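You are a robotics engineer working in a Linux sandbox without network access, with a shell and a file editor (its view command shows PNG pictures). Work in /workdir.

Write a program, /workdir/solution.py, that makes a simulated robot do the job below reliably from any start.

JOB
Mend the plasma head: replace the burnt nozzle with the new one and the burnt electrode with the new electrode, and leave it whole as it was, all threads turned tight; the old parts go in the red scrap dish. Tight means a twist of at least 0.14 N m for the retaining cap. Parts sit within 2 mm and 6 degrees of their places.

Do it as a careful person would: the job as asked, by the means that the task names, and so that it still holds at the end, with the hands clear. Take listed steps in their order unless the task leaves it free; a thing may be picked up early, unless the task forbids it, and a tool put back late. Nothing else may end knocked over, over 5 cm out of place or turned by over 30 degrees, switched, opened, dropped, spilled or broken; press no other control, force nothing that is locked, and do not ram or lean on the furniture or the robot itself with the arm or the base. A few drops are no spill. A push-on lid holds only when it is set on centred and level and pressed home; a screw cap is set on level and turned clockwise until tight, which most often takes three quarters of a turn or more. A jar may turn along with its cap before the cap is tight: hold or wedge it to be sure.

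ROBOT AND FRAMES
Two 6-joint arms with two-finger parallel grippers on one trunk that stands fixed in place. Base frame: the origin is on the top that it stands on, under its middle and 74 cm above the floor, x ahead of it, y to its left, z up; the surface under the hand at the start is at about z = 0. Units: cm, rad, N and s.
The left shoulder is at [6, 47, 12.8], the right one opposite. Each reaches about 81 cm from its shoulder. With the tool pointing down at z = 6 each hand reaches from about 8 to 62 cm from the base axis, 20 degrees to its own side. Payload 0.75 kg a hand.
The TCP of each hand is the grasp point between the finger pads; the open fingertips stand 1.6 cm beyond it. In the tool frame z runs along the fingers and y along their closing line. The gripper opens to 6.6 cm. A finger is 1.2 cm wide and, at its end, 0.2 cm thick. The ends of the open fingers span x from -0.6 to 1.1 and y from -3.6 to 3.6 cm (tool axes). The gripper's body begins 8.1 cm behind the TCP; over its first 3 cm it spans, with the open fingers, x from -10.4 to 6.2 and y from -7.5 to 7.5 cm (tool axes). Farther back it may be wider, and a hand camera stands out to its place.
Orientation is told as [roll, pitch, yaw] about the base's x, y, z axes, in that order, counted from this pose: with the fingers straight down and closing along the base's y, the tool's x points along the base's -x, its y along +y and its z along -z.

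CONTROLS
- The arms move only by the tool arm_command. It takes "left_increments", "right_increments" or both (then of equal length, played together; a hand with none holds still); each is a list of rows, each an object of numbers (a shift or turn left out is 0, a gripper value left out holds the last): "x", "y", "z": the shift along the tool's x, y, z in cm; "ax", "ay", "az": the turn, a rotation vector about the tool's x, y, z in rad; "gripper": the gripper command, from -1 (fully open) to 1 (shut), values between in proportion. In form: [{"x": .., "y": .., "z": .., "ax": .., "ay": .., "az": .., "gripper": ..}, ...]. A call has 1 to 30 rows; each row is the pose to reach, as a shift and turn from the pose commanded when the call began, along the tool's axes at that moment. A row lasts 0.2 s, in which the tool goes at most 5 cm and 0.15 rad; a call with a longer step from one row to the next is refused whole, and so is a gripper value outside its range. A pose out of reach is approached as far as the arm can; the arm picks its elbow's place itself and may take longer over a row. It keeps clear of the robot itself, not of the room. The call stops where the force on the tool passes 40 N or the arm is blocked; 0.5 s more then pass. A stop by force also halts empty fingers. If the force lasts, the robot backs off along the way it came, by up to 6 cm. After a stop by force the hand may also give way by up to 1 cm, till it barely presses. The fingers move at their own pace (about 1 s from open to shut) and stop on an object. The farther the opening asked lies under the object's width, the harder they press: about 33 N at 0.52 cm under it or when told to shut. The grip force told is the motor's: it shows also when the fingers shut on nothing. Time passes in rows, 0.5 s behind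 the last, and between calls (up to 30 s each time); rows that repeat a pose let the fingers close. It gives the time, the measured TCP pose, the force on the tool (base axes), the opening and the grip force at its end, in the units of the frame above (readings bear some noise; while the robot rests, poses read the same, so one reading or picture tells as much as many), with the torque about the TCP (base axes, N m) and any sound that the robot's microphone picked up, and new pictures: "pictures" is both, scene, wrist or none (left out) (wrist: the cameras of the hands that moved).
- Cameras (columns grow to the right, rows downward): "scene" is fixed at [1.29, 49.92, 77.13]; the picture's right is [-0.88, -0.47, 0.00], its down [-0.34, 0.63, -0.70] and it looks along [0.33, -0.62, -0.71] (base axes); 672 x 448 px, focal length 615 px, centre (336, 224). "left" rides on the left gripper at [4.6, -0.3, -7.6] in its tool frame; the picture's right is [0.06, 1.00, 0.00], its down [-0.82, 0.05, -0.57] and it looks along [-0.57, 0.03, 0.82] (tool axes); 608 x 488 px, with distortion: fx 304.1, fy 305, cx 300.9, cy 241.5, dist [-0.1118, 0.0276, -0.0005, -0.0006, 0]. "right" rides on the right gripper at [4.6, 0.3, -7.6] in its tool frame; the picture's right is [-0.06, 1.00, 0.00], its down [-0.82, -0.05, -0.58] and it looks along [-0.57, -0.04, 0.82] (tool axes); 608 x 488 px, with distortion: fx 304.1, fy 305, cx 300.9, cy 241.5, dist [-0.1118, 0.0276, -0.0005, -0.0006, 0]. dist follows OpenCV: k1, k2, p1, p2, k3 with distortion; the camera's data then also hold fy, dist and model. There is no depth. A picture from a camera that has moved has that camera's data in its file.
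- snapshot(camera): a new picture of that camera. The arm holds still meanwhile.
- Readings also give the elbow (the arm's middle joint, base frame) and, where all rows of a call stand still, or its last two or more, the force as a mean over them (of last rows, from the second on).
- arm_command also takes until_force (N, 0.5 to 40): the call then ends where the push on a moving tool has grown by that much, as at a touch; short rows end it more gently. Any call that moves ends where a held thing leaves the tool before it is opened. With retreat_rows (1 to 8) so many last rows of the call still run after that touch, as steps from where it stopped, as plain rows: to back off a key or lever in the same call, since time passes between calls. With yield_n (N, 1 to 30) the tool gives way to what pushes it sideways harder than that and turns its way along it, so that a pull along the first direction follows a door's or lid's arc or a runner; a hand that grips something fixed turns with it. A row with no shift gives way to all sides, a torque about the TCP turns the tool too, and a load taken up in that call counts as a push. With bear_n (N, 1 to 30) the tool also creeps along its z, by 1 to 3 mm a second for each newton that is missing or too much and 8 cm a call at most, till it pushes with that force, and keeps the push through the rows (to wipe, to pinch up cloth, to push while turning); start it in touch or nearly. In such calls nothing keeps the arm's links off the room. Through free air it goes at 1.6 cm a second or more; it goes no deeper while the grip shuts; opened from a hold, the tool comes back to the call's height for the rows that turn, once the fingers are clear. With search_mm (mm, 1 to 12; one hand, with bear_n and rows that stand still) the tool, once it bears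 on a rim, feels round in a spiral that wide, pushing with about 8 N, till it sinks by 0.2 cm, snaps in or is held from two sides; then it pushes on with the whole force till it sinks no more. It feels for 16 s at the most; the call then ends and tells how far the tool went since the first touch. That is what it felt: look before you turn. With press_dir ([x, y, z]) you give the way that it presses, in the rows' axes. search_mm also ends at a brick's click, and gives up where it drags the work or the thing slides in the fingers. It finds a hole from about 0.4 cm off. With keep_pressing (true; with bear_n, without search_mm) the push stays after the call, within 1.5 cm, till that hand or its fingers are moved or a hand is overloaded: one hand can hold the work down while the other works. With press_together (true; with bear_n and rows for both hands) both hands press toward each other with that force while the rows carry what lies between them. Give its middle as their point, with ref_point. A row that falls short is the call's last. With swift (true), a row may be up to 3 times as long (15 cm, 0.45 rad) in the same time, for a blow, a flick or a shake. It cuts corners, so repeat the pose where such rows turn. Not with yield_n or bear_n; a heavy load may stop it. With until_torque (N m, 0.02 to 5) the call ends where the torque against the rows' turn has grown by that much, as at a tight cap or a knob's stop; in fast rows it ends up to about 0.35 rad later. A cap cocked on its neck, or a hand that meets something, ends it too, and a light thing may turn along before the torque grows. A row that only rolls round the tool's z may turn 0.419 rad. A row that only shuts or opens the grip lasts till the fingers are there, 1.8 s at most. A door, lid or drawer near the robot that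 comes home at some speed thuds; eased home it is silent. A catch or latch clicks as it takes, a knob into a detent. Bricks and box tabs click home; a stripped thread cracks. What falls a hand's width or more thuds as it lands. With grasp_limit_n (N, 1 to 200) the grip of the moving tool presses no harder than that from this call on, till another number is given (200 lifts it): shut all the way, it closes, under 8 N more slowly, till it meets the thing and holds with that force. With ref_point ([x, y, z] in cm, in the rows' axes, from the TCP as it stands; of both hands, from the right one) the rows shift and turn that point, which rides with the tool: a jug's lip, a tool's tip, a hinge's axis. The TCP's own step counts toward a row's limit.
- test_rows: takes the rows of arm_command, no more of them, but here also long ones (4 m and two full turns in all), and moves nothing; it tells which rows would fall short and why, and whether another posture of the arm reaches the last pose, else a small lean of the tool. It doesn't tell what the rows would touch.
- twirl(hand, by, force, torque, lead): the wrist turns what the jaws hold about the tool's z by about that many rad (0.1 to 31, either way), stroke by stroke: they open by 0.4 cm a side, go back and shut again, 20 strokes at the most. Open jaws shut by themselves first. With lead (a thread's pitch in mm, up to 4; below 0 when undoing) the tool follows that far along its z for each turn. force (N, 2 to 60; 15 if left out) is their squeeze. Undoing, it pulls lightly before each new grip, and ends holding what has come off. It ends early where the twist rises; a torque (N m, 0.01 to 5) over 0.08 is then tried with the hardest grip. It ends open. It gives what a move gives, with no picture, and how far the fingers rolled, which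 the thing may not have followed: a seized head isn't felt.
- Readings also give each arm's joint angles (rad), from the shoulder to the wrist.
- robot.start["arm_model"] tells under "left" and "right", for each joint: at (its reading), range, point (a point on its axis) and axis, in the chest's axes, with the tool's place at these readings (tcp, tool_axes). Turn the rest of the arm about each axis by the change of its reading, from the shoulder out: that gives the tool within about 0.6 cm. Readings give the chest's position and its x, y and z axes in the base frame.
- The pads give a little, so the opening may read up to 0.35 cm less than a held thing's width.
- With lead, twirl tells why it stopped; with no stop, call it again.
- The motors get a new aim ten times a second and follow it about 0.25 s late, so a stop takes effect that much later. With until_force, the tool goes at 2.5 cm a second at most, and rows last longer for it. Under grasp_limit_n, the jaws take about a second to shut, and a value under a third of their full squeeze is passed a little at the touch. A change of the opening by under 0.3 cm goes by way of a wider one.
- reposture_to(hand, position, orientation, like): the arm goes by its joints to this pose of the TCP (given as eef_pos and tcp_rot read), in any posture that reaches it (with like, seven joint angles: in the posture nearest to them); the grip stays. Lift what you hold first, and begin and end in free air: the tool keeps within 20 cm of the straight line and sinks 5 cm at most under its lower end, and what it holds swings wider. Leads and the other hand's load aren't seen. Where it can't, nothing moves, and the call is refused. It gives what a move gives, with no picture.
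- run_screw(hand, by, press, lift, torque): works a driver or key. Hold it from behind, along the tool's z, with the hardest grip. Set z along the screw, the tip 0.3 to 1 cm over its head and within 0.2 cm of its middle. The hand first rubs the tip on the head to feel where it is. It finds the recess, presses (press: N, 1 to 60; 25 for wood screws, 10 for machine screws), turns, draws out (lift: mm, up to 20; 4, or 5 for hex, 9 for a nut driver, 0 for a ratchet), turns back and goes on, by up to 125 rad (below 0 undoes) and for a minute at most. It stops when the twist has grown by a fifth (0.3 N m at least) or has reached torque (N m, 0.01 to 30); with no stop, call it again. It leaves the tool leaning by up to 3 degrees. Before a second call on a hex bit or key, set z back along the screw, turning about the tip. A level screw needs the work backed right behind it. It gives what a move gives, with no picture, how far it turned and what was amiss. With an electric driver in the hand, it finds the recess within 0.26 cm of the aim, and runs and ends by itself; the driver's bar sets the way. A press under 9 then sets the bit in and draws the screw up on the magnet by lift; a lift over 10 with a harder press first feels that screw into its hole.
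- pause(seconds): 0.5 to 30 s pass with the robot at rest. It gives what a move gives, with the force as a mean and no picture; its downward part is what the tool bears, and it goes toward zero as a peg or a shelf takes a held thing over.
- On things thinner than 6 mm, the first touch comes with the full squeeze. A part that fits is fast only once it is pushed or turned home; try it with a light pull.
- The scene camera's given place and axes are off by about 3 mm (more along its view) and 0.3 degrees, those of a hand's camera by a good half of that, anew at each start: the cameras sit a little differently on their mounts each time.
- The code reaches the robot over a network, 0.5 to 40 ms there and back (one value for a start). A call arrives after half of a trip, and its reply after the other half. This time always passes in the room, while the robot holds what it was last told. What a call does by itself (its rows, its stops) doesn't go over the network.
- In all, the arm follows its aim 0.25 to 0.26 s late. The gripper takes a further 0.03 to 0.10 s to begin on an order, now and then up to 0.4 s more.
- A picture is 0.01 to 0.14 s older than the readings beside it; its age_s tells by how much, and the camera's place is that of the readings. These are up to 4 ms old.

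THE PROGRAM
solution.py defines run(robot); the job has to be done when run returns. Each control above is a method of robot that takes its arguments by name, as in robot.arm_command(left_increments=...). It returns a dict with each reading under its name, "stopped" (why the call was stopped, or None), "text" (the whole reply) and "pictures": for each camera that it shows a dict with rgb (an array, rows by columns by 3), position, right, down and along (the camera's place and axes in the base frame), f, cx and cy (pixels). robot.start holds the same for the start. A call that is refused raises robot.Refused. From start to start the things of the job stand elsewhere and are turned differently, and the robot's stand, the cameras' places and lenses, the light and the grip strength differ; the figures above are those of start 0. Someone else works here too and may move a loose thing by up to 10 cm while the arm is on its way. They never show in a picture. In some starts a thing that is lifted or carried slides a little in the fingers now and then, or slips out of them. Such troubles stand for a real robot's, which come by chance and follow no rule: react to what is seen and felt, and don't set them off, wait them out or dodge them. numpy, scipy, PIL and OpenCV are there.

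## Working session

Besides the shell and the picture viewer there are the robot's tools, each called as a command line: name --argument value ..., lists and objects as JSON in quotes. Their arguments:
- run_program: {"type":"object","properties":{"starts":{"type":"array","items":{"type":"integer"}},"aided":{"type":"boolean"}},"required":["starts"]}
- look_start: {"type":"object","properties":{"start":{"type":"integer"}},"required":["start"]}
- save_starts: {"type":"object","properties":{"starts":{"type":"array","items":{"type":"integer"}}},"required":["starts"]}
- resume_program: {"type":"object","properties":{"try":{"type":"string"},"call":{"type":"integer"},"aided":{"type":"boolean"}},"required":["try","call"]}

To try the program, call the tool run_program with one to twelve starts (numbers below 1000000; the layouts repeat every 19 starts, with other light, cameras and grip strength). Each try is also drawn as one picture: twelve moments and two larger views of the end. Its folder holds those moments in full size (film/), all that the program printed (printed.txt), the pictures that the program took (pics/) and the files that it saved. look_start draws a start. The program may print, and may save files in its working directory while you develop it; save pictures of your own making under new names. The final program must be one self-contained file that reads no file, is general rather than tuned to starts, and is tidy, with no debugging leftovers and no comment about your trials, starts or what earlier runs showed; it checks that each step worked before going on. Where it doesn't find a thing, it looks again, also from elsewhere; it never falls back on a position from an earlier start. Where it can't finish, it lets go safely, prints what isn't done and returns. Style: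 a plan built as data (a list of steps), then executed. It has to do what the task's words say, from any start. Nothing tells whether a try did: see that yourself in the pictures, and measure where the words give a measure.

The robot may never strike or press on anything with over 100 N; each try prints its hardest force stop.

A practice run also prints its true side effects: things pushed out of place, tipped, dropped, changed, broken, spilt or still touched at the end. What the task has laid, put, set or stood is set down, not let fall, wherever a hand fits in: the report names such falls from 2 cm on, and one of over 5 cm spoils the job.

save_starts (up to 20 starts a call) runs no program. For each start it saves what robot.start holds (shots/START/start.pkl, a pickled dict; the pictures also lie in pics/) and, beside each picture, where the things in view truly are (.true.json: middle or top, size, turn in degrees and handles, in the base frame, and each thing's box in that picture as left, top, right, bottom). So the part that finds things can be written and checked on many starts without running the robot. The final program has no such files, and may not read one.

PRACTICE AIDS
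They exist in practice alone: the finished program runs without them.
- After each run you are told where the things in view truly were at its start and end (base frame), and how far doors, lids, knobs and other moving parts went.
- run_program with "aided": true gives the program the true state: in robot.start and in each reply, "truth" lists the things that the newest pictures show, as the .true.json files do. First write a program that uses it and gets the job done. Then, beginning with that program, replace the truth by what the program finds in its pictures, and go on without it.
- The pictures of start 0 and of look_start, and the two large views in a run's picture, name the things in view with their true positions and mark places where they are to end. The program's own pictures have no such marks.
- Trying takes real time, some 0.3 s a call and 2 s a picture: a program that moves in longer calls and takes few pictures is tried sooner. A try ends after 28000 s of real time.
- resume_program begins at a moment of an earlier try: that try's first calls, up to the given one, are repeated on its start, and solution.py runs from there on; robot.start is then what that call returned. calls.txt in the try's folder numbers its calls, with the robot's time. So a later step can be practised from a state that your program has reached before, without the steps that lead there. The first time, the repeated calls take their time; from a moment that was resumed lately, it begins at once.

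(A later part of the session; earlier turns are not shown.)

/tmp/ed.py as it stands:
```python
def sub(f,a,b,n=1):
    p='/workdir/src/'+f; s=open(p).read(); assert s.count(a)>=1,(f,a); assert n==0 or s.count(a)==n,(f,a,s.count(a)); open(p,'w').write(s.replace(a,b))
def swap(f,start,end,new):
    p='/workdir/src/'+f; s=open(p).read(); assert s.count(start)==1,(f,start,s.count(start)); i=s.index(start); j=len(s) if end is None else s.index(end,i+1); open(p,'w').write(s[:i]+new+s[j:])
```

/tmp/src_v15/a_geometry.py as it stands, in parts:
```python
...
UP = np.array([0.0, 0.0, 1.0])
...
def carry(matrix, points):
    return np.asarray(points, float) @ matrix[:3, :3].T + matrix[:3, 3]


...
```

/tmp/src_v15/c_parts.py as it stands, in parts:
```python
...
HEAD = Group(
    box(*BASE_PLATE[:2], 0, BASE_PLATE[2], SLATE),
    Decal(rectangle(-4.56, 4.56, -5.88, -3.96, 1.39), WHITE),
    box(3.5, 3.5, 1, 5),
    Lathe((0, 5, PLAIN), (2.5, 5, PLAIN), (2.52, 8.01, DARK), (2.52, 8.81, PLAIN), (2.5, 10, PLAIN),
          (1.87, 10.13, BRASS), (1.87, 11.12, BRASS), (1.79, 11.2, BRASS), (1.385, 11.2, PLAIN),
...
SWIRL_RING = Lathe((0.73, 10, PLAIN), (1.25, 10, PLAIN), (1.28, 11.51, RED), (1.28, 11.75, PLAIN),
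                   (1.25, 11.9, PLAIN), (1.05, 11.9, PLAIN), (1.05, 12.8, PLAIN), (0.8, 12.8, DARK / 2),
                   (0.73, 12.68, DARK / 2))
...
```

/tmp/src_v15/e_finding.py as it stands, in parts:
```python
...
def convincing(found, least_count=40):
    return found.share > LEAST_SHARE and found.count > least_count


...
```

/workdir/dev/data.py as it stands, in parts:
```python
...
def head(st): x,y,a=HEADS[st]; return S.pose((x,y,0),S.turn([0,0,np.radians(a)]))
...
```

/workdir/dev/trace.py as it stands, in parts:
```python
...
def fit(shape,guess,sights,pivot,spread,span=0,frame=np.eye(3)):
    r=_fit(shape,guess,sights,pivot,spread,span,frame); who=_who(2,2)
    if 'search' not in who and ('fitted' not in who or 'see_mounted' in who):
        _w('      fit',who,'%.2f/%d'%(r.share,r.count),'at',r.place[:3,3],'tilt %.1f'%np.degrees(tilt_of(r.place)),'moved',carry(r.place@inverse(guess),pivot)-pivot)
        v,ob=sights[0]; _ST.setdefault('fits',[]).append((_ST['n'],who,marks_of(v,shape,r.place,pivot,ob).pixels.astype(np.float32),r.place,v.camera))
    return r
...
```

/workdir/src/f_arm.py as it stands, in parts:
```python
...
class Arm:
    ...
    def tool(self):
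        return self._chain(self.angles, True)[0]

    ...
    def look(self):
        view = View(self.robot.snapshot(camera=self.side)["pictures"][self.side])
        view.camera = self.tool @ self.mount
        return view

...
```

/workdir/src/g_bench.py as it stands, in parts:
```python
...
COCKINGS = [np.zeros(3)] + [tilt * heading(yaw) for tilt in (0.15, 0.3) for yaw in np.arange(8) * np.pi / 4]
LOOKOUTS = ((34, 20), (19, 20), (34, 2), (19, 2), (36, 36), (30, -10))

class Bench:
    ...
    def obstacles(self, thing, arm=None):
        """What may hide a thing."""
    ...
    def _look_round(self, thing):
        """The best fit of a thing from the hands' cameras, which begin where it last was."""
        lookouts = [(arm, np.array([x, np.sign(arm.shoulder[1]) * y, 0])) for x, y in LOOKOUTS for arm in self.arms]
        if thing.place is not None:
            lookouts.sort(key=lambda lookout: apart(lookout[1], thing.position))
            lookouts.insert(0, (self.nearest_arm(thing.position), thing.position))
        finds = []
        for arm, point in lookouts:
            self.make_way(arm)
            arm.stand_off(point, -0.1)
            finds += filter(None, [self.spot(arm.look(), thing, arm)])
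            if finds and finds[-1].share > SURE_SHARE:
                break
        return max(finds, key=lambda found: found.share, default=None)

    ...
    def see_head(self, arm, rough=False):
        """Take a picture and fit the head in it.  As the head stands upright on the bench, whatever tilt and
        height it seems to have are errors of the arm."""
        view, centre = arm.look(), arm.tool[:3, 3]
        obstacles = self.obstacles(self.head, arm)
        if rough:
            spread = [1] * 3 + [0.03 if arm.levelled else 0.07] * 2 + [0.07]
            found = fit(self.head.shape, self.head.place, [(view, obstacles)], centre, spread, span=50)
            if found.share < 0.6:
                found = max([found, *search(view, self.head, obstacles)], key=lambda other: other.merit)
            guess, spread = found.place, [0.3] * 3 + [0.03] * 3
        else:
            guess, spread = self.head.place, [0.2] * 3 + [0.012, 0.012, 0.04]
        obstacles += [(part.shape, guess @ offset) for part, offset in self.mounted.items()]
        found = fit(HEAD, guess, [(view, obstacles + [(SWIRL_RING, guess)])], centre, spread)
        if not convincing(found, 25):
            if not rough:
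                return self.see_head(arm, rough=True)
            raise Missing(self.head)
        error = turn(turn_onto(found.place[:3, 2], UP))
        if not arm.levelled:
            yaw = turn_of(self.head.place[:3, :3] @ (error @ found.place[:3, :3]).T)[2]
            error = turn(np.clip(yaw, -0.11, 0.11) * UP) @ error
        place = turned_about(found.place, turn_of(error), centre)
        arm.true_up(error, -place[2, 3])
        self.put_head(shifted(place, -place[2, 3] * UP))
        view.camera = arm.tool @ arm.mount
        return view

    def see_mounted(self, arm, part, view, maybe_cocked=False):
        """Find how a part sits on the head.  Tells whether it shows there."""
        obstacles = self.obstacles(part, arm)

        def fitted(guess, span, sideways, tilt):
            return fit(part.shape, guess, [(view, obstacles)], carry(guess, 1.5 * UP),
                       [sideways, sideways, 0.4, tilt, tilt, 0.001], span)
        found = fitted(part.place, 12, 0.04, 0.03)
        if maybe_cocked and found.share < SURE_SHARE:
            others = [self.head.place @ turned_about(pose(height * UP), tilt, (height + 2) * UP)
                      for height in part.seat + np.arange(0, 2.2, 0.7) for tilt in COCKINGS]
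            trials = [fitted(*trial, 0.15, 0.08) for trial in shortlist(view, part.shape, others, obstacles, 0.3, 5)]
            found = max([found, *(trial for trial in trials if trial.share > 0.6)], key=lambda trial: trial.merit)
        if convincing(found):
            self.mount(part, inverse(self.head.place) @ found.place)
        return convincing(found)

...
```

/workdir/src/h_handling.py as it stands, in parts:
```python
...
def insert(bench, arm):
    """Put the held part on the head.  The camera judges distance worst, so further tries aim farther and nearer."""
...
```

```bash
cd /workdir && python3 - <<'E'
import sys; sys.path.insert(0,'/tmp')
from ed import *
swap('g_bench.py','''        view, centre = arm.look(), arm.tool[:3, 3]
''','''        if not convincing(found, 25):''','''        view, centre = arm.look(), arm.tool[:3, 3]
        if rough:
            found = self._fit_bare_head(arm, view, self._rough_head(arm, view), centre, [0.3] * 3 + [0.03] * 3)
        else:
            found = self._fit_bare_head(arm, view, self.head.place, centre, [0.2] * 3 + [0.012, 0.012, 0.04])
''')
sub('g_bench.py','''    def see_mounted(''','''    def _fit_bare_head(self, arm, view, guess, pivot, spread, span=0):
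        covers = [(SWIRL_RING, guess), *((part.shape, guess @ offset) for part, offset in self.mounted.items())]
        return fit(HEAD, guess, [(view, self.obstacles(self.head, arm) + covers)], pivot, spread, span)

    def _rough_head(self, arm, view):
        """About where the head is.  An error in the arm's tilt shifts its base against its top in the picture."""
        def fitted(guess, span):
            return fit(self.head.shape, guess, [(view, self.obstacles(self.head, arm))], arm.tool[:3, 3],
                       [1] * 3 + [0.03 if arm.levelled else 0.07] * 2 + [0.07], span)
        found = fitted(self.head.place, 50)
        if found.share < 0.75:
            swung = self._fit_bare_head(arm, view, found.place, carry(found.place, 12 * UP), [0.1] * 6, span=30)
            found = max(found, fitted(swung.place, 12), key=lambda trial: trial.merit)
        return found.place

    def see_mounted(''')
sub('g_bench.py','''        lookouts = [(arm, np.array([x, np.sign(arm.shoulder[1]) * y, 0])) for x, y in LOOKOUTS for arm in self.arms]
''','''        lookouts = [(arm, np.array([x, np.sign(arm.shoulder[1]) * y, 0]))
                    for pair in LOOKOUTS for arm in self.arms[::-1] for x, y in pair]
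''')
sub('g_bench.py','LOOKOUTS = ((34, 20), (19, 20), (34, 2), (19, 2), (36, 36), (30, -10))','LOOKOUTS = (((34, 20), (19, 20)), ((34, 2), (19, 2)), ((36, 36), (30, -10)))')
E
sed -n '/def see_head/,/def _fit_bare/p' src/g_bench.py; sed -i "s/if 'search' not in who and ('fitted' not in who or 'see_mounted' in who):/if 'search' not in who and ('fitted' not in who or 'see_mounted' in who or 'rough' in who):/; s/r=_fit(shape,guess,sights,pivot,spread,span,frame); who=_who(2,2)/r=_fit(shape,guess,sights,pivot,spread,span,frame); who=_who(2,3).replace('_fit_bare_head<','')/" dev/trace.py; dev/build.sh
```

```text
    def see_head(self, arm, rough=False):
        """Take a picture and fit the head in it.  As the head stands upright on the bench, whatever tilt and
        height it seems to have are errors of the arm."""
        view, centre = arm.look(), arm.tool[:3, 3]
        if rough:
            found = self._fit_bare_head(arm, view, self._rough_head(arm, view), centre, [0.3] * 3 + [0.03] * 3)
        else:
            found = self._fit_bare_head(arm, view, self.head.place, centre, [0.2] * 3 + [0.012, 0.012, 0.04])
        if not convincing(found, 25):
            if not rough:
                return self.see_head(arm, rough=True)
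            raise Missing(self.head)
        error = turn(turn_onto(found.place[:3, 2], UP))
        if not arm.levelled:
            yaw = turn_of(self.head.place[:3, :3] @ (error @ found.place[:3, :3]).T)[2]
            error = turn(np.clip(yaw, -0.11, 0.11) * UP) @ error
        place = turned_about(found.place, turn_of(error), centre)
        arm.true_up(error, -place[2, 3])
        self.put_head(shifted(place, -place[2, 3] * UP))
        view.camera = arm.tool @ arm.mount
        return view

    def _fit_bare_head(self, arm, view, guess, pivot, spread, span=0):
1812 solution.py
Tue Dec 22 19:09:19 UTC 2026
```

run_program --starts '[15,24,26,29,30,31,32,33,34,35,36,37]' --aided true

```text
start 15: the program ran to its end; ended at 372 s after 254 calls; force stops 0; side effects: none; picture: runs/017_start15/film.png
truly, at the start (base frame, cm): plasma head middle [20.7, 1.5, 5.6], turned -88.0 degrees; new electrode middle [28.0, -12.7, 2.3], turned 83.0 degrees; new nozzle middle [33.2, -12.9, 2.0], turned -102.0 degrees; retaining cap middle [20.7, 1.5, 12.3], turned -88.0 degrees; burnt nozzle middle [20.7, 1.5, 13.9], turned -88.0 degrees; red scrap dish top [28.4, 17.8, 0.4], turned -85.0 degrees; red scrap dish middle [28.4, 17.8, 1.4], turned -85.0 degrees; head leaflet middle [55.0, 7.7, 13.3], turned -101.0 degrees; green spares tray middle [37.6, -28.1, 1.2], turned -63.0 degrees; die spring middle [12.0, 3.0, 1.1], turned -85.0 degrees; insulating bush middle [22.0, 39.0, 1.3], turned -94.0 degrees
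truly, at the end (base frame, cm): plasma head middle [20.7, 1.5, 5.6], turned -88.0 degrees; new nozzle middle [20.7, 1.5, 13.9], turned -77.0 degrees; retaining cap middle [20.7, 1.5, 12.3], turned -15.0 degrees; burnt nozzle middle [30.2, 15.5, 2.4], turned -67.0 degrees; burnt electrode middle [27.6, 19.0, 2.7], turned -65.0 degrees; red scrap dish top [28.4, 17.8, 0.4], turned -85.0 degrees; insulating bush middle [22.0, 39.0, 1.3], turned -94.0 degrees; green spares tray middle [37.6, -28.1, 1.2], turned -63.0 degrees; red scrap dish middle [28.4, 17.8, 1.4], turned -85.0 degrees
The head is mended.

start 24: the program ran to its end; ended at 552 s after 374 calls; force stops 0; side effects: none; picture: runs/017_start24/film.png
truly, at the start (base frame, cm): plasma head middle [35.6, -0.6, 5.6], turned -62.0 degrees; new electrode middle [20.1, -10.4, 2.3], turned -133.0 degrees; new nozzle middle [29.6, -22.8, 2.5], turned -17.0 degrees; retaining cap middle [35.6, -0.6, 12.3], turned -62.0 degrees; burnt nozzle middle [35.6, -0.6, 13.9], turned -62.0 degrees; red scrap dish top [25.2, 19.2, 0.4], turned -81.0 degrees; red scrap dish middle [25.2, 19.2, 1.4], turned -81.0 degrees; green spares tray middle [25.8, -26.5, 1.2], turned -61.0 degrees; head leaflet middle [59.0, -0.5, 13.3], turned -89.0 degrees; die spring middle [12.0, 3.0, 1.1], turned -85.0 degrees; die spring middle [10.0, -31.0, 1.1], turned -99.0 degrees; insulating bush middle [22.0, 39.0, 1.3], turned -94.0 degrees
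truly, at the end (base frame, cm): plasma head middle [35.6, -0.6, 5.6], turned -62.0 degrees; swirl ring middle [35.6, -0.6, 11.4], turned -62.0 degrees; new electrode middle [35.5, -0.5, 12.3], turned -173.0 degrees; new nozzle middle [35.6, -0.6, 13.9], turned -10.0 degrees; retaining cap middle [35.6, -0.6, 12.3], turned -144.0 degrees; burnt nozzle middle [27.0, 16.8, 2.4], turned -65.0 degrees; burnt electrode middle [24.4, 20.4, 2.7], turned -58.0 degrees; red scrap dish top [25.2, 19.2, 0.4], turned -81.0 degrees; insulating bush middle [22.0, 39.0, 1.3], turned -94.0 degrees; green spares tray middle [25.8, -26.5, 1.2], turned -61.0 degrees; die spring middle [10.0, -31.0, 1.1], turned -99.0 degrees; red scrap dish middle [25.2, 19.2, 1.4], turned -81.0 degrees
Trying to put the new electrode in: the new electrode has slipped out of the fingers.
The head is mended.

start 26: the program ran to its end; ended at 437 s after 322 calls; force stops 0; side effects: none; picture: runs/017_start26/film.png
truly, at the start (base frame, cm): plasma head middle [35.4, 7.9, 5.6], turned -146.0 degrees; new electrode middle [37.8, -17.2, 2.8], turned 6.0 degrees; new nozzle middle [28.1, -18.5, 2.5], turned -138.0 degrees; retaining cap middle [35.4, 7.9, 12.3], turned -146.0 degrees; burnt nozzle middle [35.4, 7.9, 13.9], turned -146.0 degrees; red scrap dish top [24.0, 27.0, 0.4], turned -95.0 degrees; green spares tray middle [34.9, -14.4, 1.2], turned -122.0 degrees; red scrap dish middle [24.0, 27.0, 1.4], turned -95.0 degrees; die spring middle [12.0, 13.0, 1.1], turned -85.0 degrees; head leaflet middle [59.6, 14.5, 13.3], turned -89.0 degrees; insulating bush middle [22.0, 49.0, 1.3], turned -94.0 degrees
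truly, at the end (base frame, cm): plasma head middle [35.6, 7.0, 5.6], turned -134.0 degrees; new nozzle middle [35.5, 7.0, 13.9], turned -91.0 degrees; retaining cap middle [35.6, 7.0, 12.3], turned -161.0 degrees; burnt nozzle middle [26.0, 25.0, 2.4], turned -120.0 degrees; burnt electrode middle [22.9, 28.2, 2.7], turned -126.0 degrees; red scrap dish top [24.0, 27.0, 0.4], turned -95.0 degrees; insulating bush middle [22.0, 49.0, 1.3], turned -94.0 degrees; red scrap dish middle [24.0, 27.0, 1.4], turned -95.0 degrees; green spares tray middle [34.9, -14.4, 1.2], turned -122.0 degrees; head leaflet middle [59.6, 14.5, 13.3], turned -89.0 degrees; die spring middle [12.0, 13.0, 1.1], turned -85.0 degrees
Trying to set the cap aside: the retaining cap has slipped out of the fingers.
The head is mended.

start 29: the program ran to its end; ended at 364 s after 258 calls; force stops 0; side effects: none; picture: runs/017_start29/film.png
truly, at the start (base frame, cm): plasma head middle [31.9, -0.8, 5.6], turned -90.0 degrees; new electrode middle [35.6, -22.8, 2.8], turned 7.0 degrees; new nozzle middle [32.5, -17.1, 2.5], turned 121.0 degrees; retaining cap middle [31.9, -0.8, 12.3], turned -90.0 degrees; burnt nozzle middle [31.9, -0.8, 13.9], turned -90.0 degrees; red scrap dish top [25.4, 21.2, 0.4], turned -74.0 degrees; green spares tray middle [31.8, -23.8, 1.2], turned -80.0 degrees; red scrap dish middle [25.4, 21.2, 1.4], turned -74.0 degrees; head leaflet middle [57.4, -10.4, 13.3], turned -76.0 degrees; die spring middle [12.0, 3.0, 1.1], turned -85.0 degrees; die spring middle [10.0, -31.0, 1.1], turned -99.0 degrees; insulating bush middle [22.0, 39.0, 1.3], turned -94.0 degrees
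truly, at the end (base frame, cm): plasma head middle [31.9, -0.8, 5.6], turned -91.0 degrees; swirl ring middle [31.9, -0.8, 11.4], turned -89.0 degrees; new nozzle middle [31.9, -0.8, 13.9], turned 132.0 degrees; retaining cap middle [31.9, -0.8, 12.3], turned -104.0 degrees; burnt nozzle middle [27.1, 18.8, 2.4], turned -79.0 degrees; burnt electrode middle [24.5, 22.5, 2.7], turned -81.0 degrees; red scrap dish top [25.4, 21.2, 0.4], turned -74.0 degrees; insulating bush middle [22.0, 39.0, 1.3], turned -94.0 degrees; green spares tray middle [31.8, -23.8, 1.2], turned -80.0 degrees; red scrap dish middle [25.4, 21.2, 1.4], turned -74.0 degrees; die spring middle [10.0, -31.0, 1.1], turned -99.0 degrees
The head is mended.

start 30: the program ran to its end; ended at 376 s after 274 calls; force stops 0; side effects: none; picture: runs/017_start30/film.png
truly, at the start (base frame, cm): plasma head middle [33.8, -1.0, 5.6], turned -115.0 degrees; new electrode middle [39.1, -29.4, 2.8], turned -7.0 degrees; new nozzle middle [20.3, -21.0, 2.0], turned 12.0 degrees; retaining cap middle [33.8, -1.0, 12.3], turned -115.0 degrees; burnt nozzle middle [33.8, -1.0, 13.9], turned -115.0 degrees; red scrap dish top [25.9, 21.1, 0.4], turned -91.0 degrees; green spares tray middle [33.3, -27.0, 1.2], turned -80.0 degrees; die spring middle [12.0, 3.0, 1.1], turned -85.0 degrees; red scrap dish middle [25.9, 21.1, 1.4], turned -91.0 degrees; die spring middle [10.0, -31.0, 1.1], turned -99.0 degrees; head leaflet middle [58.5, -3.7, 13.3], turned -94.0 degrees; insulating bush middle [22.0, 39.0, 1.3], turned -94.0 degrees
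truly, at the end (base frame, cm): plasma head middle [33.8, -1.0, 5.6], turned -115.0 degrees; swirl ring middle [33.8, -1.0, 11.4], turned -114.0 degrees; new nozzle middle [33.8, -1.0, 13.9], turned 8.0 degrees; retaining cap middle [33.8, -1.0, 12.3], turned -102.0 degrees; burnt nozzle middle [27.5, 18.6, 2.4], turned -106.0 degrees; burnt electrode middle [25.1, 22.3, 2.7], turned -110.0 degrees; red scrap dish top [25.9, 21.1, 0.4], turned -91.0 degrees; insulating bush middle [22.0, 39.0, 1.3], turned -94.0 degrees; green spares tray middle [33.3, -27.0, 1.2], turned -80.0 degrees; red scrap dish middle [25.9, 21.1, 1.4], turned -91.0 degrees; die spring middle [10.0, -31.0, 1.1], turned -99.0 degrees
The head is mended.

start 31: the program ran to its end; ended at 626 s after 416 calls; force stops 0; side effects: none; picture: runs/017_start31/film.png
truly, at the start (base frame, cm): plasma head middle [38.1, -0.9, 5.6], turned -58.0 degrees; new electrode middle [32.2, -24.0, 2.8], turned -173.0 degrees; new nozzle middle [24.7, 0.5, 2.0], turned 24.0 degrees; retaining cap middle [38.1, -0.9, 12.3], turned -58.0 degrees; burnt nozzle middle [38.1, -0.9, 13.9], turned -58.0 degrees; red scrap dish top [25.9, 18.6, 0.4], turned -110.0 degrees; red scrap dish middle [25.9, 18.6, 1.4], turned -110.0 degrees; green spares tray middle [35.2, -25.0, 1.2], turned -94.0 degrees; head leaflet middle [58.3, -4.8, 13.3], turned -90.0 degrees; die spring middle [12.0, 3.0, 1.1], turned -85.0 degrees; insulating bush middle [22.0, 39.0, 1.3], turned -94.0 degrees
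truly, at the end (base frame, cm): plasma head middle [37.7, -2.3, 5.6], turned -14.0 degrees; swirl ring middle [37.7, -2.4, 11.4], turned -9.0 degrees; new nozzle middle [37.7, -2.4, 13.9], turned 10.0 degrees; retaining cap middle [37.7, -2.3, 12.3], turned 20.0 degrees; burnt nozzle middle [27.6, 16.2, 2.4], turned -4.0 degrees; burnt electrode middle [24.9, 19.6, 2.7], turned 8.0 degrees; red scrap dish top [25.9, 18.6, 0.4], turned -110.0 degrees; insulating bush middle [22.0, 39.0, 1.3], turned -94.0 degrees; green spares tray middle [35.2, -25.0, 1.2], turned -94.0 degrees; red scrap dish middle [25.9, 18.6, 1.4], turned -110.0 degrees
Trying to unscrew the cap: the plasma head is not where it was.
Trying to unscrew the cap: the plasma head is not where it was.
Trying to set the cap aside: the retaining cap does not come free.
The head is mended.

start 32: the program ran to its end; ended at 426 s after 319 calls; force stops 0; side effects: none; picture: runs/017_start32/film.png
truly, at the start (base frame, cm): plasma head middle [39.0, 7.4, 5.6], turned -41.0 degrees; new electrode middle [34.5, -20.4, 2.8], turned -148.0 degrees; new nozzle middle [16.7, -8.2, 2.0], turned 0.0 degrees; retaining cap middle [39.0, 7.4, 12.3], turned -41.0 degrees; burnt nozzle middle [39.0, 7.4, 13.9], turned -41.0 degrees; red scrap dish top [26.8, 26.3, 0.4], turned -84.0 degrees; red scrap dish middle [26.8, 26.3, 1.4], turned -84.0 degrees; green spares tray middle [28.7, -17.8, 1.2], turned -86.0 degrees; head leaflet middle [60.0, 10.2, 13.3], turned -91.0 degrees; die spring middle [10.0, -21.0, 1.1], turned -99.0 degrees; insulating bush middle [22.0, 49.0, 1.3], turned -94.0 degrees
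truly, at the end (base frame, cm): plasma head middle [39.0, 7.4, 5.6], turned -41.0 degrees; new nozzle middle [39.0, 7.5, 13.9], turned 50.0 degrees; retaining cap middle [39.0, 7.4, 12.3], turned 4.0 degrees; burnt nozzle middle [29.0, 24.0, 2.4], turned -35.0 degrees; burnt electrode middle [25.6, 27.4, 2.7], turned -34.0 degrees; red scrap dish top [26.8, 26.3, 0.4], turned -84.0 degrees; insulating bush middle [22.0, 49.0, 1.3], turned -94.0 degrees; red scrap dish middle [26.8, 26.3, 1.4], turned -84.0 degrees; green spares tray middle [28.7, -17.8, 1.2], turned -86.0 degrees; die spring middle [10.0, -21.0, 1.1], turned -99.0 degrees
Trying to put the new electrode in: the new electrode is not where it was.
The head is mended.

start 33: the program ran to its end; ended at 373 s after 256 calls; force stops 0; side effects: none; picture: runs/017_start33/film.png
truly, at the start (base frame, cm): plasma head middle [39.7, 8.3, 5.6], turned -98.0 degrees; new electrode middle [15.5, 4.1, 2.3], turned 18.0 degrees; new nozzle middle [31.9, -26.3, 2.0], turned -167.0 degrees; retaining cap middle [39.7, 8.3, 12.3], turned -98.0 degrees; burnt nozzle middle [39.7, 8.3, 13.9], turned -98.0 degrees; red scrap dish top [25.3, 26.5, 0.4], turned -81.0 degrees; green spares tray middle [34.3, -11.3, 1.2], turned -89.0 degrees; red scrap dish middle [25.3, 26.5, 1.4], turned -81.0 degrees; head leaflet middle [60.3, 8.7, 13.3], turned -92.0 degrees; insulating bush middle [22.0, 49.0, 1.3], turned -94.0 degrees; die spring middle [10.0, -21.0, 1.1], turned -99.0 degrees; die spring middle [12.0, 13.0, 1.1], turned -85.0 degrees
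truly, at the end (base frame, cm): plasma head middle [39.7, 8.3, 5.6], turned -98.0 degrees; new nozzle middle [39.7, 8.3, 13.9], turned -108.0 degrees; retaining cap middle [39.7, 8.3, 12.3], turned -52.0 degrees; burnt nozzle middle [27.2, 24.4, 2.4], turned -94.0 degrees; burnt electrode middle [24.3, 27.7, 2.7], turned -96.0 degrees; red scrap dish top [25.3, 26.5, 0.4], turned -81.0 degrees; insulating bush middle [22.0, 49.0, 1.3], turned -94.0 degrees; red scrap dish middle [25.3, 26.5, 1.4], turned -81.0 degrees; die spring middle [10.0, -21.0, 1.1], turned -99.0 degrees; green spares tray middle [34.3, -11.3, 1.2], turned -89.0 degrees
The head is mended.

start 34: the program ran to its end; ended at 368 s after 247 calls; force stops 0; side effects: none; picture: runs/017_start34/film.png
truly, at the start (base frame, cm): plasma head middle [20.7, 1.5, 5.6], turned -88.0 degrees; new electrode middle [28.0, -12.7, 2.3], turned 83.0 degrees; new nozzle middle [33.2, -12.9, 2.0], turned -102.0 degrees; retaining cap middle [20.7, 1.5, 12.3], turned -88.0 degrees; burnt nozzle middle [20.7, 1.5, 13.9], turned -88.0 degrees; red scrap dish top [28.4, 17.8, 0.4], turned -85.0 degrees; red scrap dish middle [28.4, 17.8, 1.4], turned -85.0 degrees; green spares tray middle [37.6, -28.1, 1.2], turned -63.0 degrees; head leaflet middle [55.0, 7.7, 13.3], turned -101.0 degrees; die spring middle [12.0, 3.0, 1.1], turned -85.0 degrees; insulating bush middle [22.0, 39.0, 1.3], turned -94.0 degrees
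truly, at the end (base frame, cm): plasma head middle [20.7, 1.5, 5.6], turned -89.0 degrees; new nozzle middle [20.7, 1.5, 13.9], turned -81.0 degrees; retaining cap middle [20.7, 1.5, 12.3], turned -18.0 degrees; burnt nozzle middle [30.4, 15.5, 2.4], turned -67.0 degrees; burnt electrode middle [27.5, 18.9, 2.7], turned -67.0 degrees; red scrap dish top [28.4, 17.8, 0.4], turned -85.0 degrees; insulating bush middle [22.0, 39.0, 1.3], turned -94.0 degrees; green spares tray middle [37.6, -28.1, 1.2], turned -63.0 degrees; red scrap dish middle [28.4, 17.8, 1.4], turned -85.0 degrees
The head is mended.

start 35: the program ran to its end; ended at 373 s after 264 calls; force stops 0; side effects: none; picture: runs/017_start35/film.png
truly, at the start (base frame, cm): plasma head middle [30.1, 9.7, 5.6], turned -96.0 degrees; new electrode middle [30.7, -21.3, 2.8], turned 51.0 degrees; new nozzle middle [13.3, 8.2, 2.0], turned 20.0 degrees; retaining cap middle [30.1, 9.7, 12.3], turned -96.0 degrees; burnt nozzle middle [30.1, 9.7, 13.9], turned -96.0 degrees; red scrap dish top [35.6, 30.9, 0.4], turned -75.0 degrees; green spares tray middle [27.6, -18.0, 1.2], turned -77.0 degrees; red scrap dish middle [35.6, 30.9, 1.4], turned -75.0 degrees; head leaflet middle [56.4, 6.1, 13.3], turned -87.0 degrees; die spring middle [12.0, 13.0, 1.1], turned -85.0 degrees; die spring middle [10.0, -21.0, 1.1], turned -99.0 degrees; insulating bush middle [22.0, 49.0, 1.3], turned -94.0 degrees
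truly, at the end (base frame, cm): plasma head middle [30.1, 9.7, 5.6], turned -96.0 degrees; new nozzle middle [30.1, 9.7, 13.9], turned 22.0 degrees; retaining cap middle [30.1, 9.7, 12.3], turned -52.0 degrees; burnt nozzle middle [38.1, 29.5, 2.4], turned -73.0 degrees; burnt electrode middle [34.1, 31.5, 2.7], turned -68.0 degrees; red scrap dish top [35.6, 30.9, 0.4], turned -75.0 degrees; insulating bush middle [22.0, 49.0, 1.3], turned -94.0 degrees; red scrap dish middle [35.6, 30.9, 1.4], turned -75.0 degrees; green spares tray middle [27.6, -18.0, 1.2], turned -77.0 degrees; die spring middle [10.0, -21.0, 1.1], turned -99.0 degrees
The head is mended.

start 36: the program ran to its end; ended at 463 s after 313 calls; force stops 0; side effects: none; picture: runs/017_start36/film.png
truly, at the start (base frame, cm): plasma head middle [35.6, -1.2, 5.6], turned -48.0 degrees; new electrode middle [14.5, -10.9, 2.3], turned -1.0 degrees; new nozzle middle [27.9, -26.8, 2.5], turned -118.0 degrees; retaining cap middle [35.6, -1.2, 12.3], turned -48.0 degrees; burnt nozzle middle [35.6, -1.2, 13.9], turned -48.0 degrees; red scrap dish top [31.1, 20.5, 0.4], turned -98.0 degrees; red scrap dish middle [31.1, 20.5, 1.4], turned -98.0 degrees; green spares tray middle [34.5, -25.3, 1.2], turned -124.0 degrees; die spring middle [12.0, 3.0, 1.1], turned -85.0 degrees; die spring middle [10.0, -31.0, 1.1], turned -99.0 degrees; insulating bush middle [22.0, 39.0, 1.3], turned -94.0 degrees; head leaflet middle [61.5, -4.4, 13.3], turned -88.0 degrees
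truly, at the end (base frame, cm): plasma head middle [35.6, -1.2, 5.6], turned -48.0 degrees; new nozzle middle [35.6, -1.2, 13.9], turned -108.0 degrees; retaining cap middle [35.6, -1.2, 12.3], turned 70.0 degrees; burnt nozzle middle [33.1, 18.4, 2.4], turned -33.0 degrees; burnt electrode middle [30.1, 21.5, 2.7], turned -35.0 degrees; red scrap dish top [31.1, 20.5, 0.4], turned -98.0 degrees; insulating bush middle [22.0, 39.0, 1.3], turned -94.0 degrees; green spares tray middle [34.5, -25.3, 1.2], turned -124.0 degrees; red scrap dish middle [31.1, 20.5, 1.4], turned -98.0 degrees; die spring middle [10.0, -31.0, 1.1], turned -99.0 degrees
Trying to put the new nozzle on: the new nozzle has slipped out of the fingers.
Trying to put the cap on: the retaining cap has slipped out of the fingers.
The head is mended.

start 37: the program ran to its end; ended at 370 s after 254 calls; force stops 0; side effects: none; picture: runs/017_start37/film.png
truly, at the start (base frame, cm): plasma head middle [21.9, 7.1, 5.6], turned -74.0 degrees; new electrode middle [32.1, -13.0, 2.8], turned 67.0 degrees; new nozzle middle [27.4, -27.7, 2.0], turned 169.0 degrees; retaining cap middle [21.9, 7.1, 12.3], turned -74.0 degrees; burnt nozzle middle [21.9, 7.1, 13.9], turned -74.0 degrees; red scrap dish top [27.3, 30.0, 0.4], turned -81.0 degrees; green spares tray middle [26.9, -17.2, 1.2], turned -86.0 degrees; red scrap dish middle [27.3, 30.0, 1.4], turned -81.0 degrees; die spring middle [12.0, 13.0, 1.1], turned -85.0 degrees; head leaflet middle [61.0, 18.7, 13.3], turned -87.0 degrees; die spring middle [10.0, -21.0, 1.1], turned -99.0 degrees; insulating bush middle [22.0, 49.0, 1.3], turned -94.0 degrees
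truly, at the end (base frame, cm): plasma head middle [21.9, 7.1, 5.6], turned -74.0 degrees; new nozzle middle [21.9, 7.1, 13.9], turned -160.0 degrees; retaining cap middle [21.9, 7.1, 12.3], turned -41.0 degrees; burnt nozzle middle [29.5, 28.2, 2.4], turned -44.0 degrees; burnt electrode middle [26.1, 31.0, 2.7], turned -45.0 degrees; red scrap dish top [27.3, 30.0, 0.4], turned -81.0 degrees; insulating bush middle [22.0, 49.0, 1.3], turned -94.0 degrees; red scrap dish middle [27.3, 30.0, 1.4], turned -81.0 degrees; green spares tray middle [26.9, -17.2, 1.2], turned -86.0 degrees; die spring middle [10.0, -21.0, 1.1], turned -99.0 degrees; head leaflet middle [61.0, 18.7, 13.3], turned -87.0 degrees
The head is mended.
```

```bash
cd /workdir && sed -n 1,200p runs/017_start31/trace.txt | grep -v "fit \|mounted" | cut -c1-190 | head -90
```

```text
== find the head, the dish and the new parts
  2 t4 l n14 move<travel<go_home<make_way [31.93 45.01 26.03] F [7.8, -2.3, 4.3] Tz 0.01 w 6.6
  4 t8 r n13 move<travel<go_home<make_way [ 31.98 -44.91  25.99] F [8.6, 1.2, 3.8] Tz -0.03 w 6.59
  5 snapshot left ph[38.1,-0.9,5.6]/0 ne[32.2,-24.0,2.8]/0 nn[24.7,0.5,2.0]/0 rc[38.1,-0.9,12.3]/0 bn[38.1,-0.9,13.9]/0
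  6 snapshot right 
  7 snapshot scene 
== unscrew the cap
  8 t15 l n16 move<travel<stand_off<look_at_head [36.47  3.55 23.02] F [-10.3, 15.8, -8.3] Tz 0.0 w 6.6
  9 snapshot left 
 10 t17 l n4 move<travel<approach<__init__ [37.65 -1.05 19.51] F [-5.2, 9.1, -3.0] Tz -0.05 w 6.6
 11 snapshot left 
 12 t19 l n5 move<settle<__init__<unscrew_cap [37.85 -1.01 15.55] F [2.6, -2.4, 4.5] Tz 0.04 w 6.6
 13 snapshot left 
 14 t21 l n3 move<settle<__init__<unscrew_cap [37.82 -1.   12.88] F [12.3, -19.3, 3.7] Tz 0.03 w 6.6
 15 t23 l n10 orbit<swing_to<take_hold<undo [37.96 -0.97 12.8 ] F [-8.9, 11.2, -2.3] Tz 0.03 w 6.6
 16 snapshot left 
 17 t24 l n1 move<settle<take_hold<undo [38.05 -1.05 13.2 ] F [-0.9, 1.7, -6.5] Tz 0.04 w 6.6
 18 t25 l n1 move<settle<take_hold<undo [37.99 -0.97 12.61] F [11.5, -14.4, 4.7] Tz -0.07 w 6.6
 19 t26 l n1 move<settle<take_hold<undo [37.93 -0.93 13.23] F [15.4, -19.5, 3.9] Tz 0.03 w 6.6
 20 t26 l n1 move<settle<take_hold<undo [37.92 -0.95 12.99] F [-10.8, 15.8, -3.8] Tz -0.01 w 6.6
 21 t28 l n5 shut<shut_on<take_hold<undo [38.01 -0.93 13.15] F [-1.8, 2.6, 0.6] Tz -0.01 w 4.78
 22 t33 l n21 orbit<swing_to<undo<unscrew_cap [37.63 -1.17 13.19] F [-10.7, 19.3, 0.3] Tz -0.07 w 4.78
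 23 t34 l n3 release<undo<unscrew_cap<carry_out [37.62 -1.22 13.15] F [7.9, -13.8, 3.7] Tz 0.06 w 6.57
 24 t38 l n21 orbit<swing_to<take_hold<undo [37.91 -0.88 13.06] F [-13.3, 17.1, -5.0] Tz 0.05 w 6.57
 25 snapshot left 
 26 t40 l n1 move<settle<take_hold<undo [38.02 -1.   12.92] F [-14.1, 17.5, -4.6] Tz 0.05 w 6.57
 27 t41 l n5 shut<shut_on<take_hold<undo [37.98 -1.03 12.91] F [12.3, -17.3, 9.9] Tz -0.11 w 4.75
 28 t46 l n21 orbit<swing_to<undo<unscrew_cap [37.76 -1.16 12.96] F [-12.6, 20.8, -0.4] Tz -0.09 w 4.75
 29 t47 l n3 release<undo<unscrew_cap<carry_out [37.75 -1.2  12.96] F [6.9, -11.2, 3.4] Tz 0.02 w 6.56
 30 t51 l n20 orbit<swing_to<take_hold<undo [37.94 -0.96 12.96] F [-13.0, 15.6, -4.6] Tz 0.05 w 6.56
 31 snapshot left 
 32 t52 l n1 move<settle<take_hold<undo [38.03 -1.05 13.21] F [-8.6, 10.1, -4.4] Tz 0.01 w 6.56
 33 t53 l n1 move<settle<take_hold<undo [37.97 -0.89 12.79] F [0.3, -1.4, 1.8] Tz 0.02 w 6.56
 34 t54 l n1 move<settle<take_hold<undo [37.92 -0.84 12.78] F [-4.6, 7.4, -4.8] Tz 0.01 w 6.56
 35 t55 l n1 move<settle<take_hold<undo [38.12 -1.12 13.13] F [7.7, -10.2, 3.0] Tz -0.04 w 6.56
 36 t56 l n5 shut<shut_on<take_hold<undo [37.95 -1.09 12.96] F [-6.4, 8.0, 0.4] Tz 0.04 w 4.79
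 37 t61 l n21 orbit<swing_to<undo<unscrew_cap [37.82 -1.17 13.01] F [-10.3, 18.7, -0.4] Tz -0.09 w 4.79
 38 t62 l n3 release<undo<unscrew_cap<carry_out [37.81 -1.21 13.02] F [-1.2, 3.6, -2.4] Tz -0.02 w 6.58
 39 t67 l n20 orbit<swing_to<take_hold<undo [37.82 -0.99 12.98] F [-3.6, 5.9, -0.6] Tz 0.01 w 6.58
 40 snapshot left rc[38.1,-0.9,12.4]/0
 41 t68 l n1 move<settle<take_hold<undo [37.92 -0.99 12.98] F [-13.4, 18.4, -5.0] Tz 0.07 w 6.58
 42 t69 l n5 shut<shut_on<take_hold<undo [37.98 -0.98 13.29] F [-5.1, 7.4, 0.4] Tz -0.02 w 4.76
 43 t74 l n21 orbit<swing_to<undo<unscrew_cap [37.71 -1.17 13.29] F [-10.5, 19.6, 0.0] Tz -0.06 w 4.75
 44 t75 l n3 release<undo<unscrew_cap<carry_out [37.71 -1.21 13.25] F [6.9, -13.3, 4.2] Tz 0.03 w 6.55
 45 t80 l n20 orbit<swing_to<take_hold<undo [37.89 -0.87 13.17] F [-12.9, 17.9, -5.1] Tz 0.06 w 6.55
 46 snapshot left 
 47 t81 l n1 move<settle<take_hold<undo [37.96 -1.08 13.12] F [-14.0, 16.5, -5.6] Tz 0.06 w 6.55
 48 t82 l n5 shut<shut_on<take_hold<undo [37.96 -1.06 13.03] F [11.3, -16.6, 9.2] Tz -0.02 w 4.86
 49 t87 l n20 orbit<swing_to<undo<unscrew_cap [37.79 -1.17 13.05] F [-11.2, 19.5, 0.7] Tz -0.11 w 4.82
 50 t88 l n3 release<undo<unscrew_cap<carry_out [37.81 -1.23 13.07] F [6.0, -10.1, 2.8] Tz 0.04 w 6.61
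 51 t92 l n20 orbit<swing_to<take_hold<undo [37.81 -1.01 13.07] F [-13.3, 17.1, -5.4] Tz 0.02 w 6.61
 52 snapshot left rc[38.1,-0.9,12.5]/0
 53 t93 l n1 move<settle<take_hold<undo [37.97 -1.02 13.15] F [-12.8, 17.6, -5.4] Tz 0.06 w 6.61
 54 t95 l n5 shut<shut_on<take_hold<undo [37.99 -1.01 13.35] F [-6.5, 8.8, -0.9] Tz 0.04 w 4.83
 55 t99 l n20 orbit<swing_to<undo<unscrew_cap [37.7  -1.17 13.38] F [-10.4, 18.5, 0.1] Tz -0.06 w 4.78
 56 t100 l n3 release<undo<unscrew_cap<carry_out [37.66 -1.19 13.46] F [-7.3, 10.6, -5.3] Tz -0.01 w 6.58
 57 t105 l n21 orbit<swing_to<take_hold<undo [38.   -0.9  13.38] F [-14.5, 18.4, -5.0] Tz 0.07 w 6.58
 58 snapshot left 
 59 t106 l n1 move<settle<take_hold<undo [37.96 -1.02 13.41] F [8.9, -11.6, 1.5] Tz 0.05 w 6.58
 60 t107 l n1 move<settle<take_hold<undo [37.97 -1.05 13.14] F [14.5, -21.5, 4.2] Tz -0.08 w 6.58
 61 t108 l n5 shut<shut_on<take_hold<undo [37.94 -1.07 13.06] F [-9.6, 11.3, -4.2] Tz 0.04 w 4.83
 62 t113 l n20 orbit<swing_to<undo<unscrew_cap [37.82 -1.17 13.1 ] F [-9.9, 18.5, 0.2] Tz -0.08 w 4.79
 63 t114 l n3 release<undo<unscrew_cap<carry_out [37.77 -1.24 13.09] F [5.3, -10.1, 2.7] Tz 0.05 w 6.6
 64 t119 l n20 orbit<swing_to<take_hold<undo [37.88 -0.96 12.96] F [-13.0, 17.5, -5.7] Tz 0.09 w 6.6
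 65 snapshot left rc[38.1,-0.9,12.6]/0
 66 t120 l n1 move<settle<take_hold<undo [37.98 -1.03 13.15] F [-10.4, 13.8, -4.6] Tz 0.07 w 6.6
 67 t121 l n5 shut<shut_on<take_hold<undo [37.97 -1.04 12.83] F [-13.6, 16.3, -9.0] Tz 0.03 w 4.81
 68 t126 l n20 orbit<swing_to<undo<unscrew_cap [37.73 -1.16 12.84] F [-9.9, 17.8, -0.4] Tz -0.09 w 4.8
 69 t127 l n3 release<undo<unscrew_cap<carry_out [37.65 -1.19 12.85] F [4.5, -8.5, 2.0] Tz 0.07 w 6.6
 70 t131 l n20 orbit<swing_to<take_hold<undo [37.89 -0.84 12.87] F [-13.2, 16.0, -4.7] Tz 0.06 w 6.6
 71 snapshot left 
 72 t133 l n1 move<settle<take_hold<undo [38.04 -0.92 13.19] F [-4.0, 5.5, -0.6] Tz 0.0 w 6.6
 73 t133 l n1 move<settle<take_hold<undo [38.01 -0.97 13.26] F [-12.8, 18.9, -6.4] Tz -0.01 w 6.6
 74 t135 l n5 shut<shut_on<take_hold<undo [37.96 -1.01 13.22] F [-14.4, 17.7, -7.7] Tz 0.07 w 4.81
 75 t140 l n20 orbit<swing_to<undo<unscrew_cap [37.71 -1.16 13.25] F [-8.1, 14.3, -0.3] Tz -0.07 w 4.82
 76 t141 l n3 release<undo<unscrew_cap<carry_out [37.69 -1.18 13.24] F [4.9, -9.7, 3.5] Tz 0.03 w 6.55
 77 t145 l n20 orbit<swing_to<take_hold<undo [38.   -0.88 13.31] F [-12.9, 16.8, -5.2] Tz 0.03 w 6.55
 78 snapshot left rc[38.1,-0.9,12.7]/0
 79 t146 l n1 move<settle<take_hold<undo [38.07 -1.11 14.11] F [-8.6, 11.8, -4.4] Tz -0.05 w 6.55
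 80 t147 l n1 move<settle<take_hold<undo [37.9  -1.05 13.04] F [-7.0, 8.8, -2.9] Tz 0.03 w 6.55
 81 t148 l n1 move<settle<take_hold<undo [37.9  -0.91 13.06] F [-11.2, 13.5, -4.4] Tz 0.0 w 6.55
 82 t148 l n1 move<settle<take_hold<undo [37.96 -0.96 13.25] F [-6.1, 9.3, -2.8] Tz 0.0 w 6.55
 83 t150 l n5 shut<shut_on<take_hold<undo [37.97 -0.98 13.39] F [12.6, -16.7, 9.2] Tz -0.04 w 4.85
 84 t154 l n20 orbit<swing_to<undo<unscrew_cap [37.69 -1.14 13.45] F [-10.3, 18.7, 0.7] Tz -0.07 w 4.84
 85 t156 l n3 release<undo<unscrew_cap<carry_out [37.64 -1.14 13.51] F [-6.6, 12.1, -5.2] Tz 0.0 w 6.59
 86 t160 l n20 orbit<swing_to<take_hold<undo [38.02 -0.82 13.46] F [-14.6, 17.8, -5.6] Tz 0.05 w 6.59
 87 snapshot left rc[38.1,-0.8,12.7]/0
 88 t161 l n1 move<settle<take_hold<undo [38.06 -0.91 13.34] F [15.0, -20.1, 3.9] Tz 0.0 w 6.59
 89 t162 l n1 move<settle<take_hold<undo [37.98 -0.94 13.55] F [-4.4, 6.1, -0.7] Tz -0.03 w 6.59
 90 t163 l n1 move<settle<take_hold<undo [37.96 -1.02 13.43] F [14.1, -18.4, 3.3] Tz -0.02 w 6.59
```

```bash
cd /workdir && sed -n 1,140p runs/017_start26/trace.txt | grep -v "fit \|mounted" | cut -c1-190 | sed -n 8,50p
```

```text
  8 t16 l n14 move<travel<stand_off<look_at_head [33.53 12.19 22.98] F [-5.9, 8.5, -4.8] Tz 0.02 w 6.59
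  9 snapshot left 
 10 t18 l n7 move<travel<approach<__init__ [35.81  7.55 19.51] F [11.6, -14.1, 4.6] Tz -0.01 w 6.59
 11 snapshot left 
 12 t21 l n5 move<settle<__init__<unscrew_cap [35.74  7.82 15.23] F [9.9, -14.2, 2.8] Tz 0.04 w 6.59
 13 snapshot left 
 14 t22 l n3 move<settle<__init__<unscrew_cap [35.83  7.69 12.72] F [2.4, -1.8, 3.4] Tz -0.01 w 6.59
 15 t24 l n7 spin<swing_to<take_hold<undo [35.69  7.81 12.21] F [-0.5, 1.1, 0.9] Tz 0.03 w 6.59
 16 snapshot left 
 17 t25 l n1 move<settle<take_hold<undo [35.58  7.86 12.59] F [8.9, -12.0, 1.5] Tz -0.01 w 6.59
 18 t27 l n5 shut<shut_on<take_hold<undo [35.65  7.84 12.66] F [0.8, -2.2, -0.3] Tz -0.02 w 4.77
 19 t31 l n18 spin<swing_to<undo<unscrew_cap [35.65  7.86 12.76] F [4.2, -4.4, 3.5] Tz -0.01 w 4.77
 20 t32 l n3 release<undo<unscrew_cap<carry_out [35.7   7.78 12.73] F [6.1, -8.2, 3.2] Tz 0.05 w 6.57
 21 t35 l n13 spin<swing_to<take_hold<undo [35.62  7.9  12.75] F [-2.6, 2.4, -3.0] Tz 0.03 w 6.57
 22 snapshot left rc[35.4,7.9,12.4]/0
 23 t36 l n1 move<settle<take_hold<undo [35.61  7.8  12.7 ] F [-7.7, 11.6, -2.8] Tz -0.04 w 6.57
 24 t38 l n5 shut<shut_on<take_hold<undo [35.69  7.82 12.65] F [-1.4, 4.4, -0.5] Tz -0.03 w 4.78
 25 t42 l n18 spin<swing_to<undo<unscrew_cap [35.67  7.79 12.73] F [1.0, -0.1, -1.2] Tz -0.07 w 4.78
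 26 t43 l n3 release<undo<unscrew_cap<carry_out [35.69  7.74 12.72] F [5.8, -8.9, 2.6] Tz 0.01 w 6.55
 27 t46 l n13 spin<swing_to<take_hold<undo [35.69  7.82 12.74] F [0.3, -0.8, -0.5] Tz -0.01 w 6.55
 28 snapshot left rc[35.4,7.9,12.5]/0
 29 t47 l n1 move<settle<take_hold<undo [35.65  7.79 12.85] F [-1.7, 0.3, -5.6] Tz -0.08 w 6.55
 30 t48 l n1 move<settle<take_hold<undo [35.63  7.83 12.84] F [6.0, -8.3, 2.6] Tz 0.0 w 6.55
 31 t49 l n5 shut<shut_on<take_hold<undo [35.63  7.86 12.84] F [-2.9, 3.1, -0.4] Tz 0.03 w 4.8
 32 t54 l n18 spin<swing_to<undo<unscrew_cap [35.66  7.82 12.92] F [5.9, -7.1, 5.2] Tz -0.03 w 4.83
 33 t55 l n3 release<undo<unscrew_cap<carry_out [35.69  7.77 12.92] F [4.5, -7.0, 3.3] Tz 0.09 w 6.63
 34 t58 l n13 spin<swing_to<take_hold<undo [35.7   7.84 12.95] F [1.3, -2.2, -0.7] Tz 0.01 w 6.63
 35 snapshot left rc[35.4,7.9,12.6]/0
 36 t59 l n1 move<settle<take_hold<undo [35.6   7.9  12.95] F [-8.2, 11.4, -2.8] Tz -0.08 w 6.63
 37 t60 l n5 shut<shut_on<take_hold<undo [35.53  7.89 12.96] F [3.8, -6.3, 2.9] Tz 0.05 w 4.83
 38 t64 l n18 spin<swing_to<undo<unscrew_cap [35.64  7.92 13.  ] F [2.5, -3.2, 0.5] Tz -0.01 w 4.84
 39 t66 l n3 release<undo<unscrew_cap<carry_out [35.61  7.95 13.02] F [-1.5, 1.5, -2.3] Tz -0.01 w 6.59
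 40 t69 l n13 spin<swing_to<take_hold<undo [35.68  7.89 13.03] F [1.7, -2.7, 0.2] Tz -0.04 w 6.59
 41 snapshot left rc[35.4,7.9,12.7]/0
 42 t70 l n1 move<settle<take_hold<undo [35.61  7.86 12.95] F [-7.1, 12.9, -4.3] Tz -0.03 w 6.59
 43 t71 l n5 shut<shut_on<take_hold<undo [35.67  7.79 12.96] F [-0.7, 1.0, 0.4] Tz 0.0 w 4.84
 44 t75 l n18 spin<swing_to<undo<unscrew_cap [35.64  7.81 12.97] F [2.0, -3.6, -0.1] Tz 0.0 w 4.84
 45 t76 l n3 release<undo<unscrew_cap<carry_out [35.67  7.77 12.98] F [6.1, -6.3, 3.3] Tz 0.07 w 6.61
 46 t78 l n7 spin<swing_to<leave<unscrew_cap [35.66  7.82 12.99] F [0.5, -0.4, -0.5] Tz -0.01 w 6.61
 47 t80 l n4 move<leave<unscrew_cap<carry_out [35.64  7.9  17.06] F [-0.4, 1.7, -5.0] Tz 0.01 w 6.61
 48 snapshot left 
   seated retaining cap True [-0.01  0.04 10.51] tilt 0.4 leave<unscrew_cap
== set the cap aside
```

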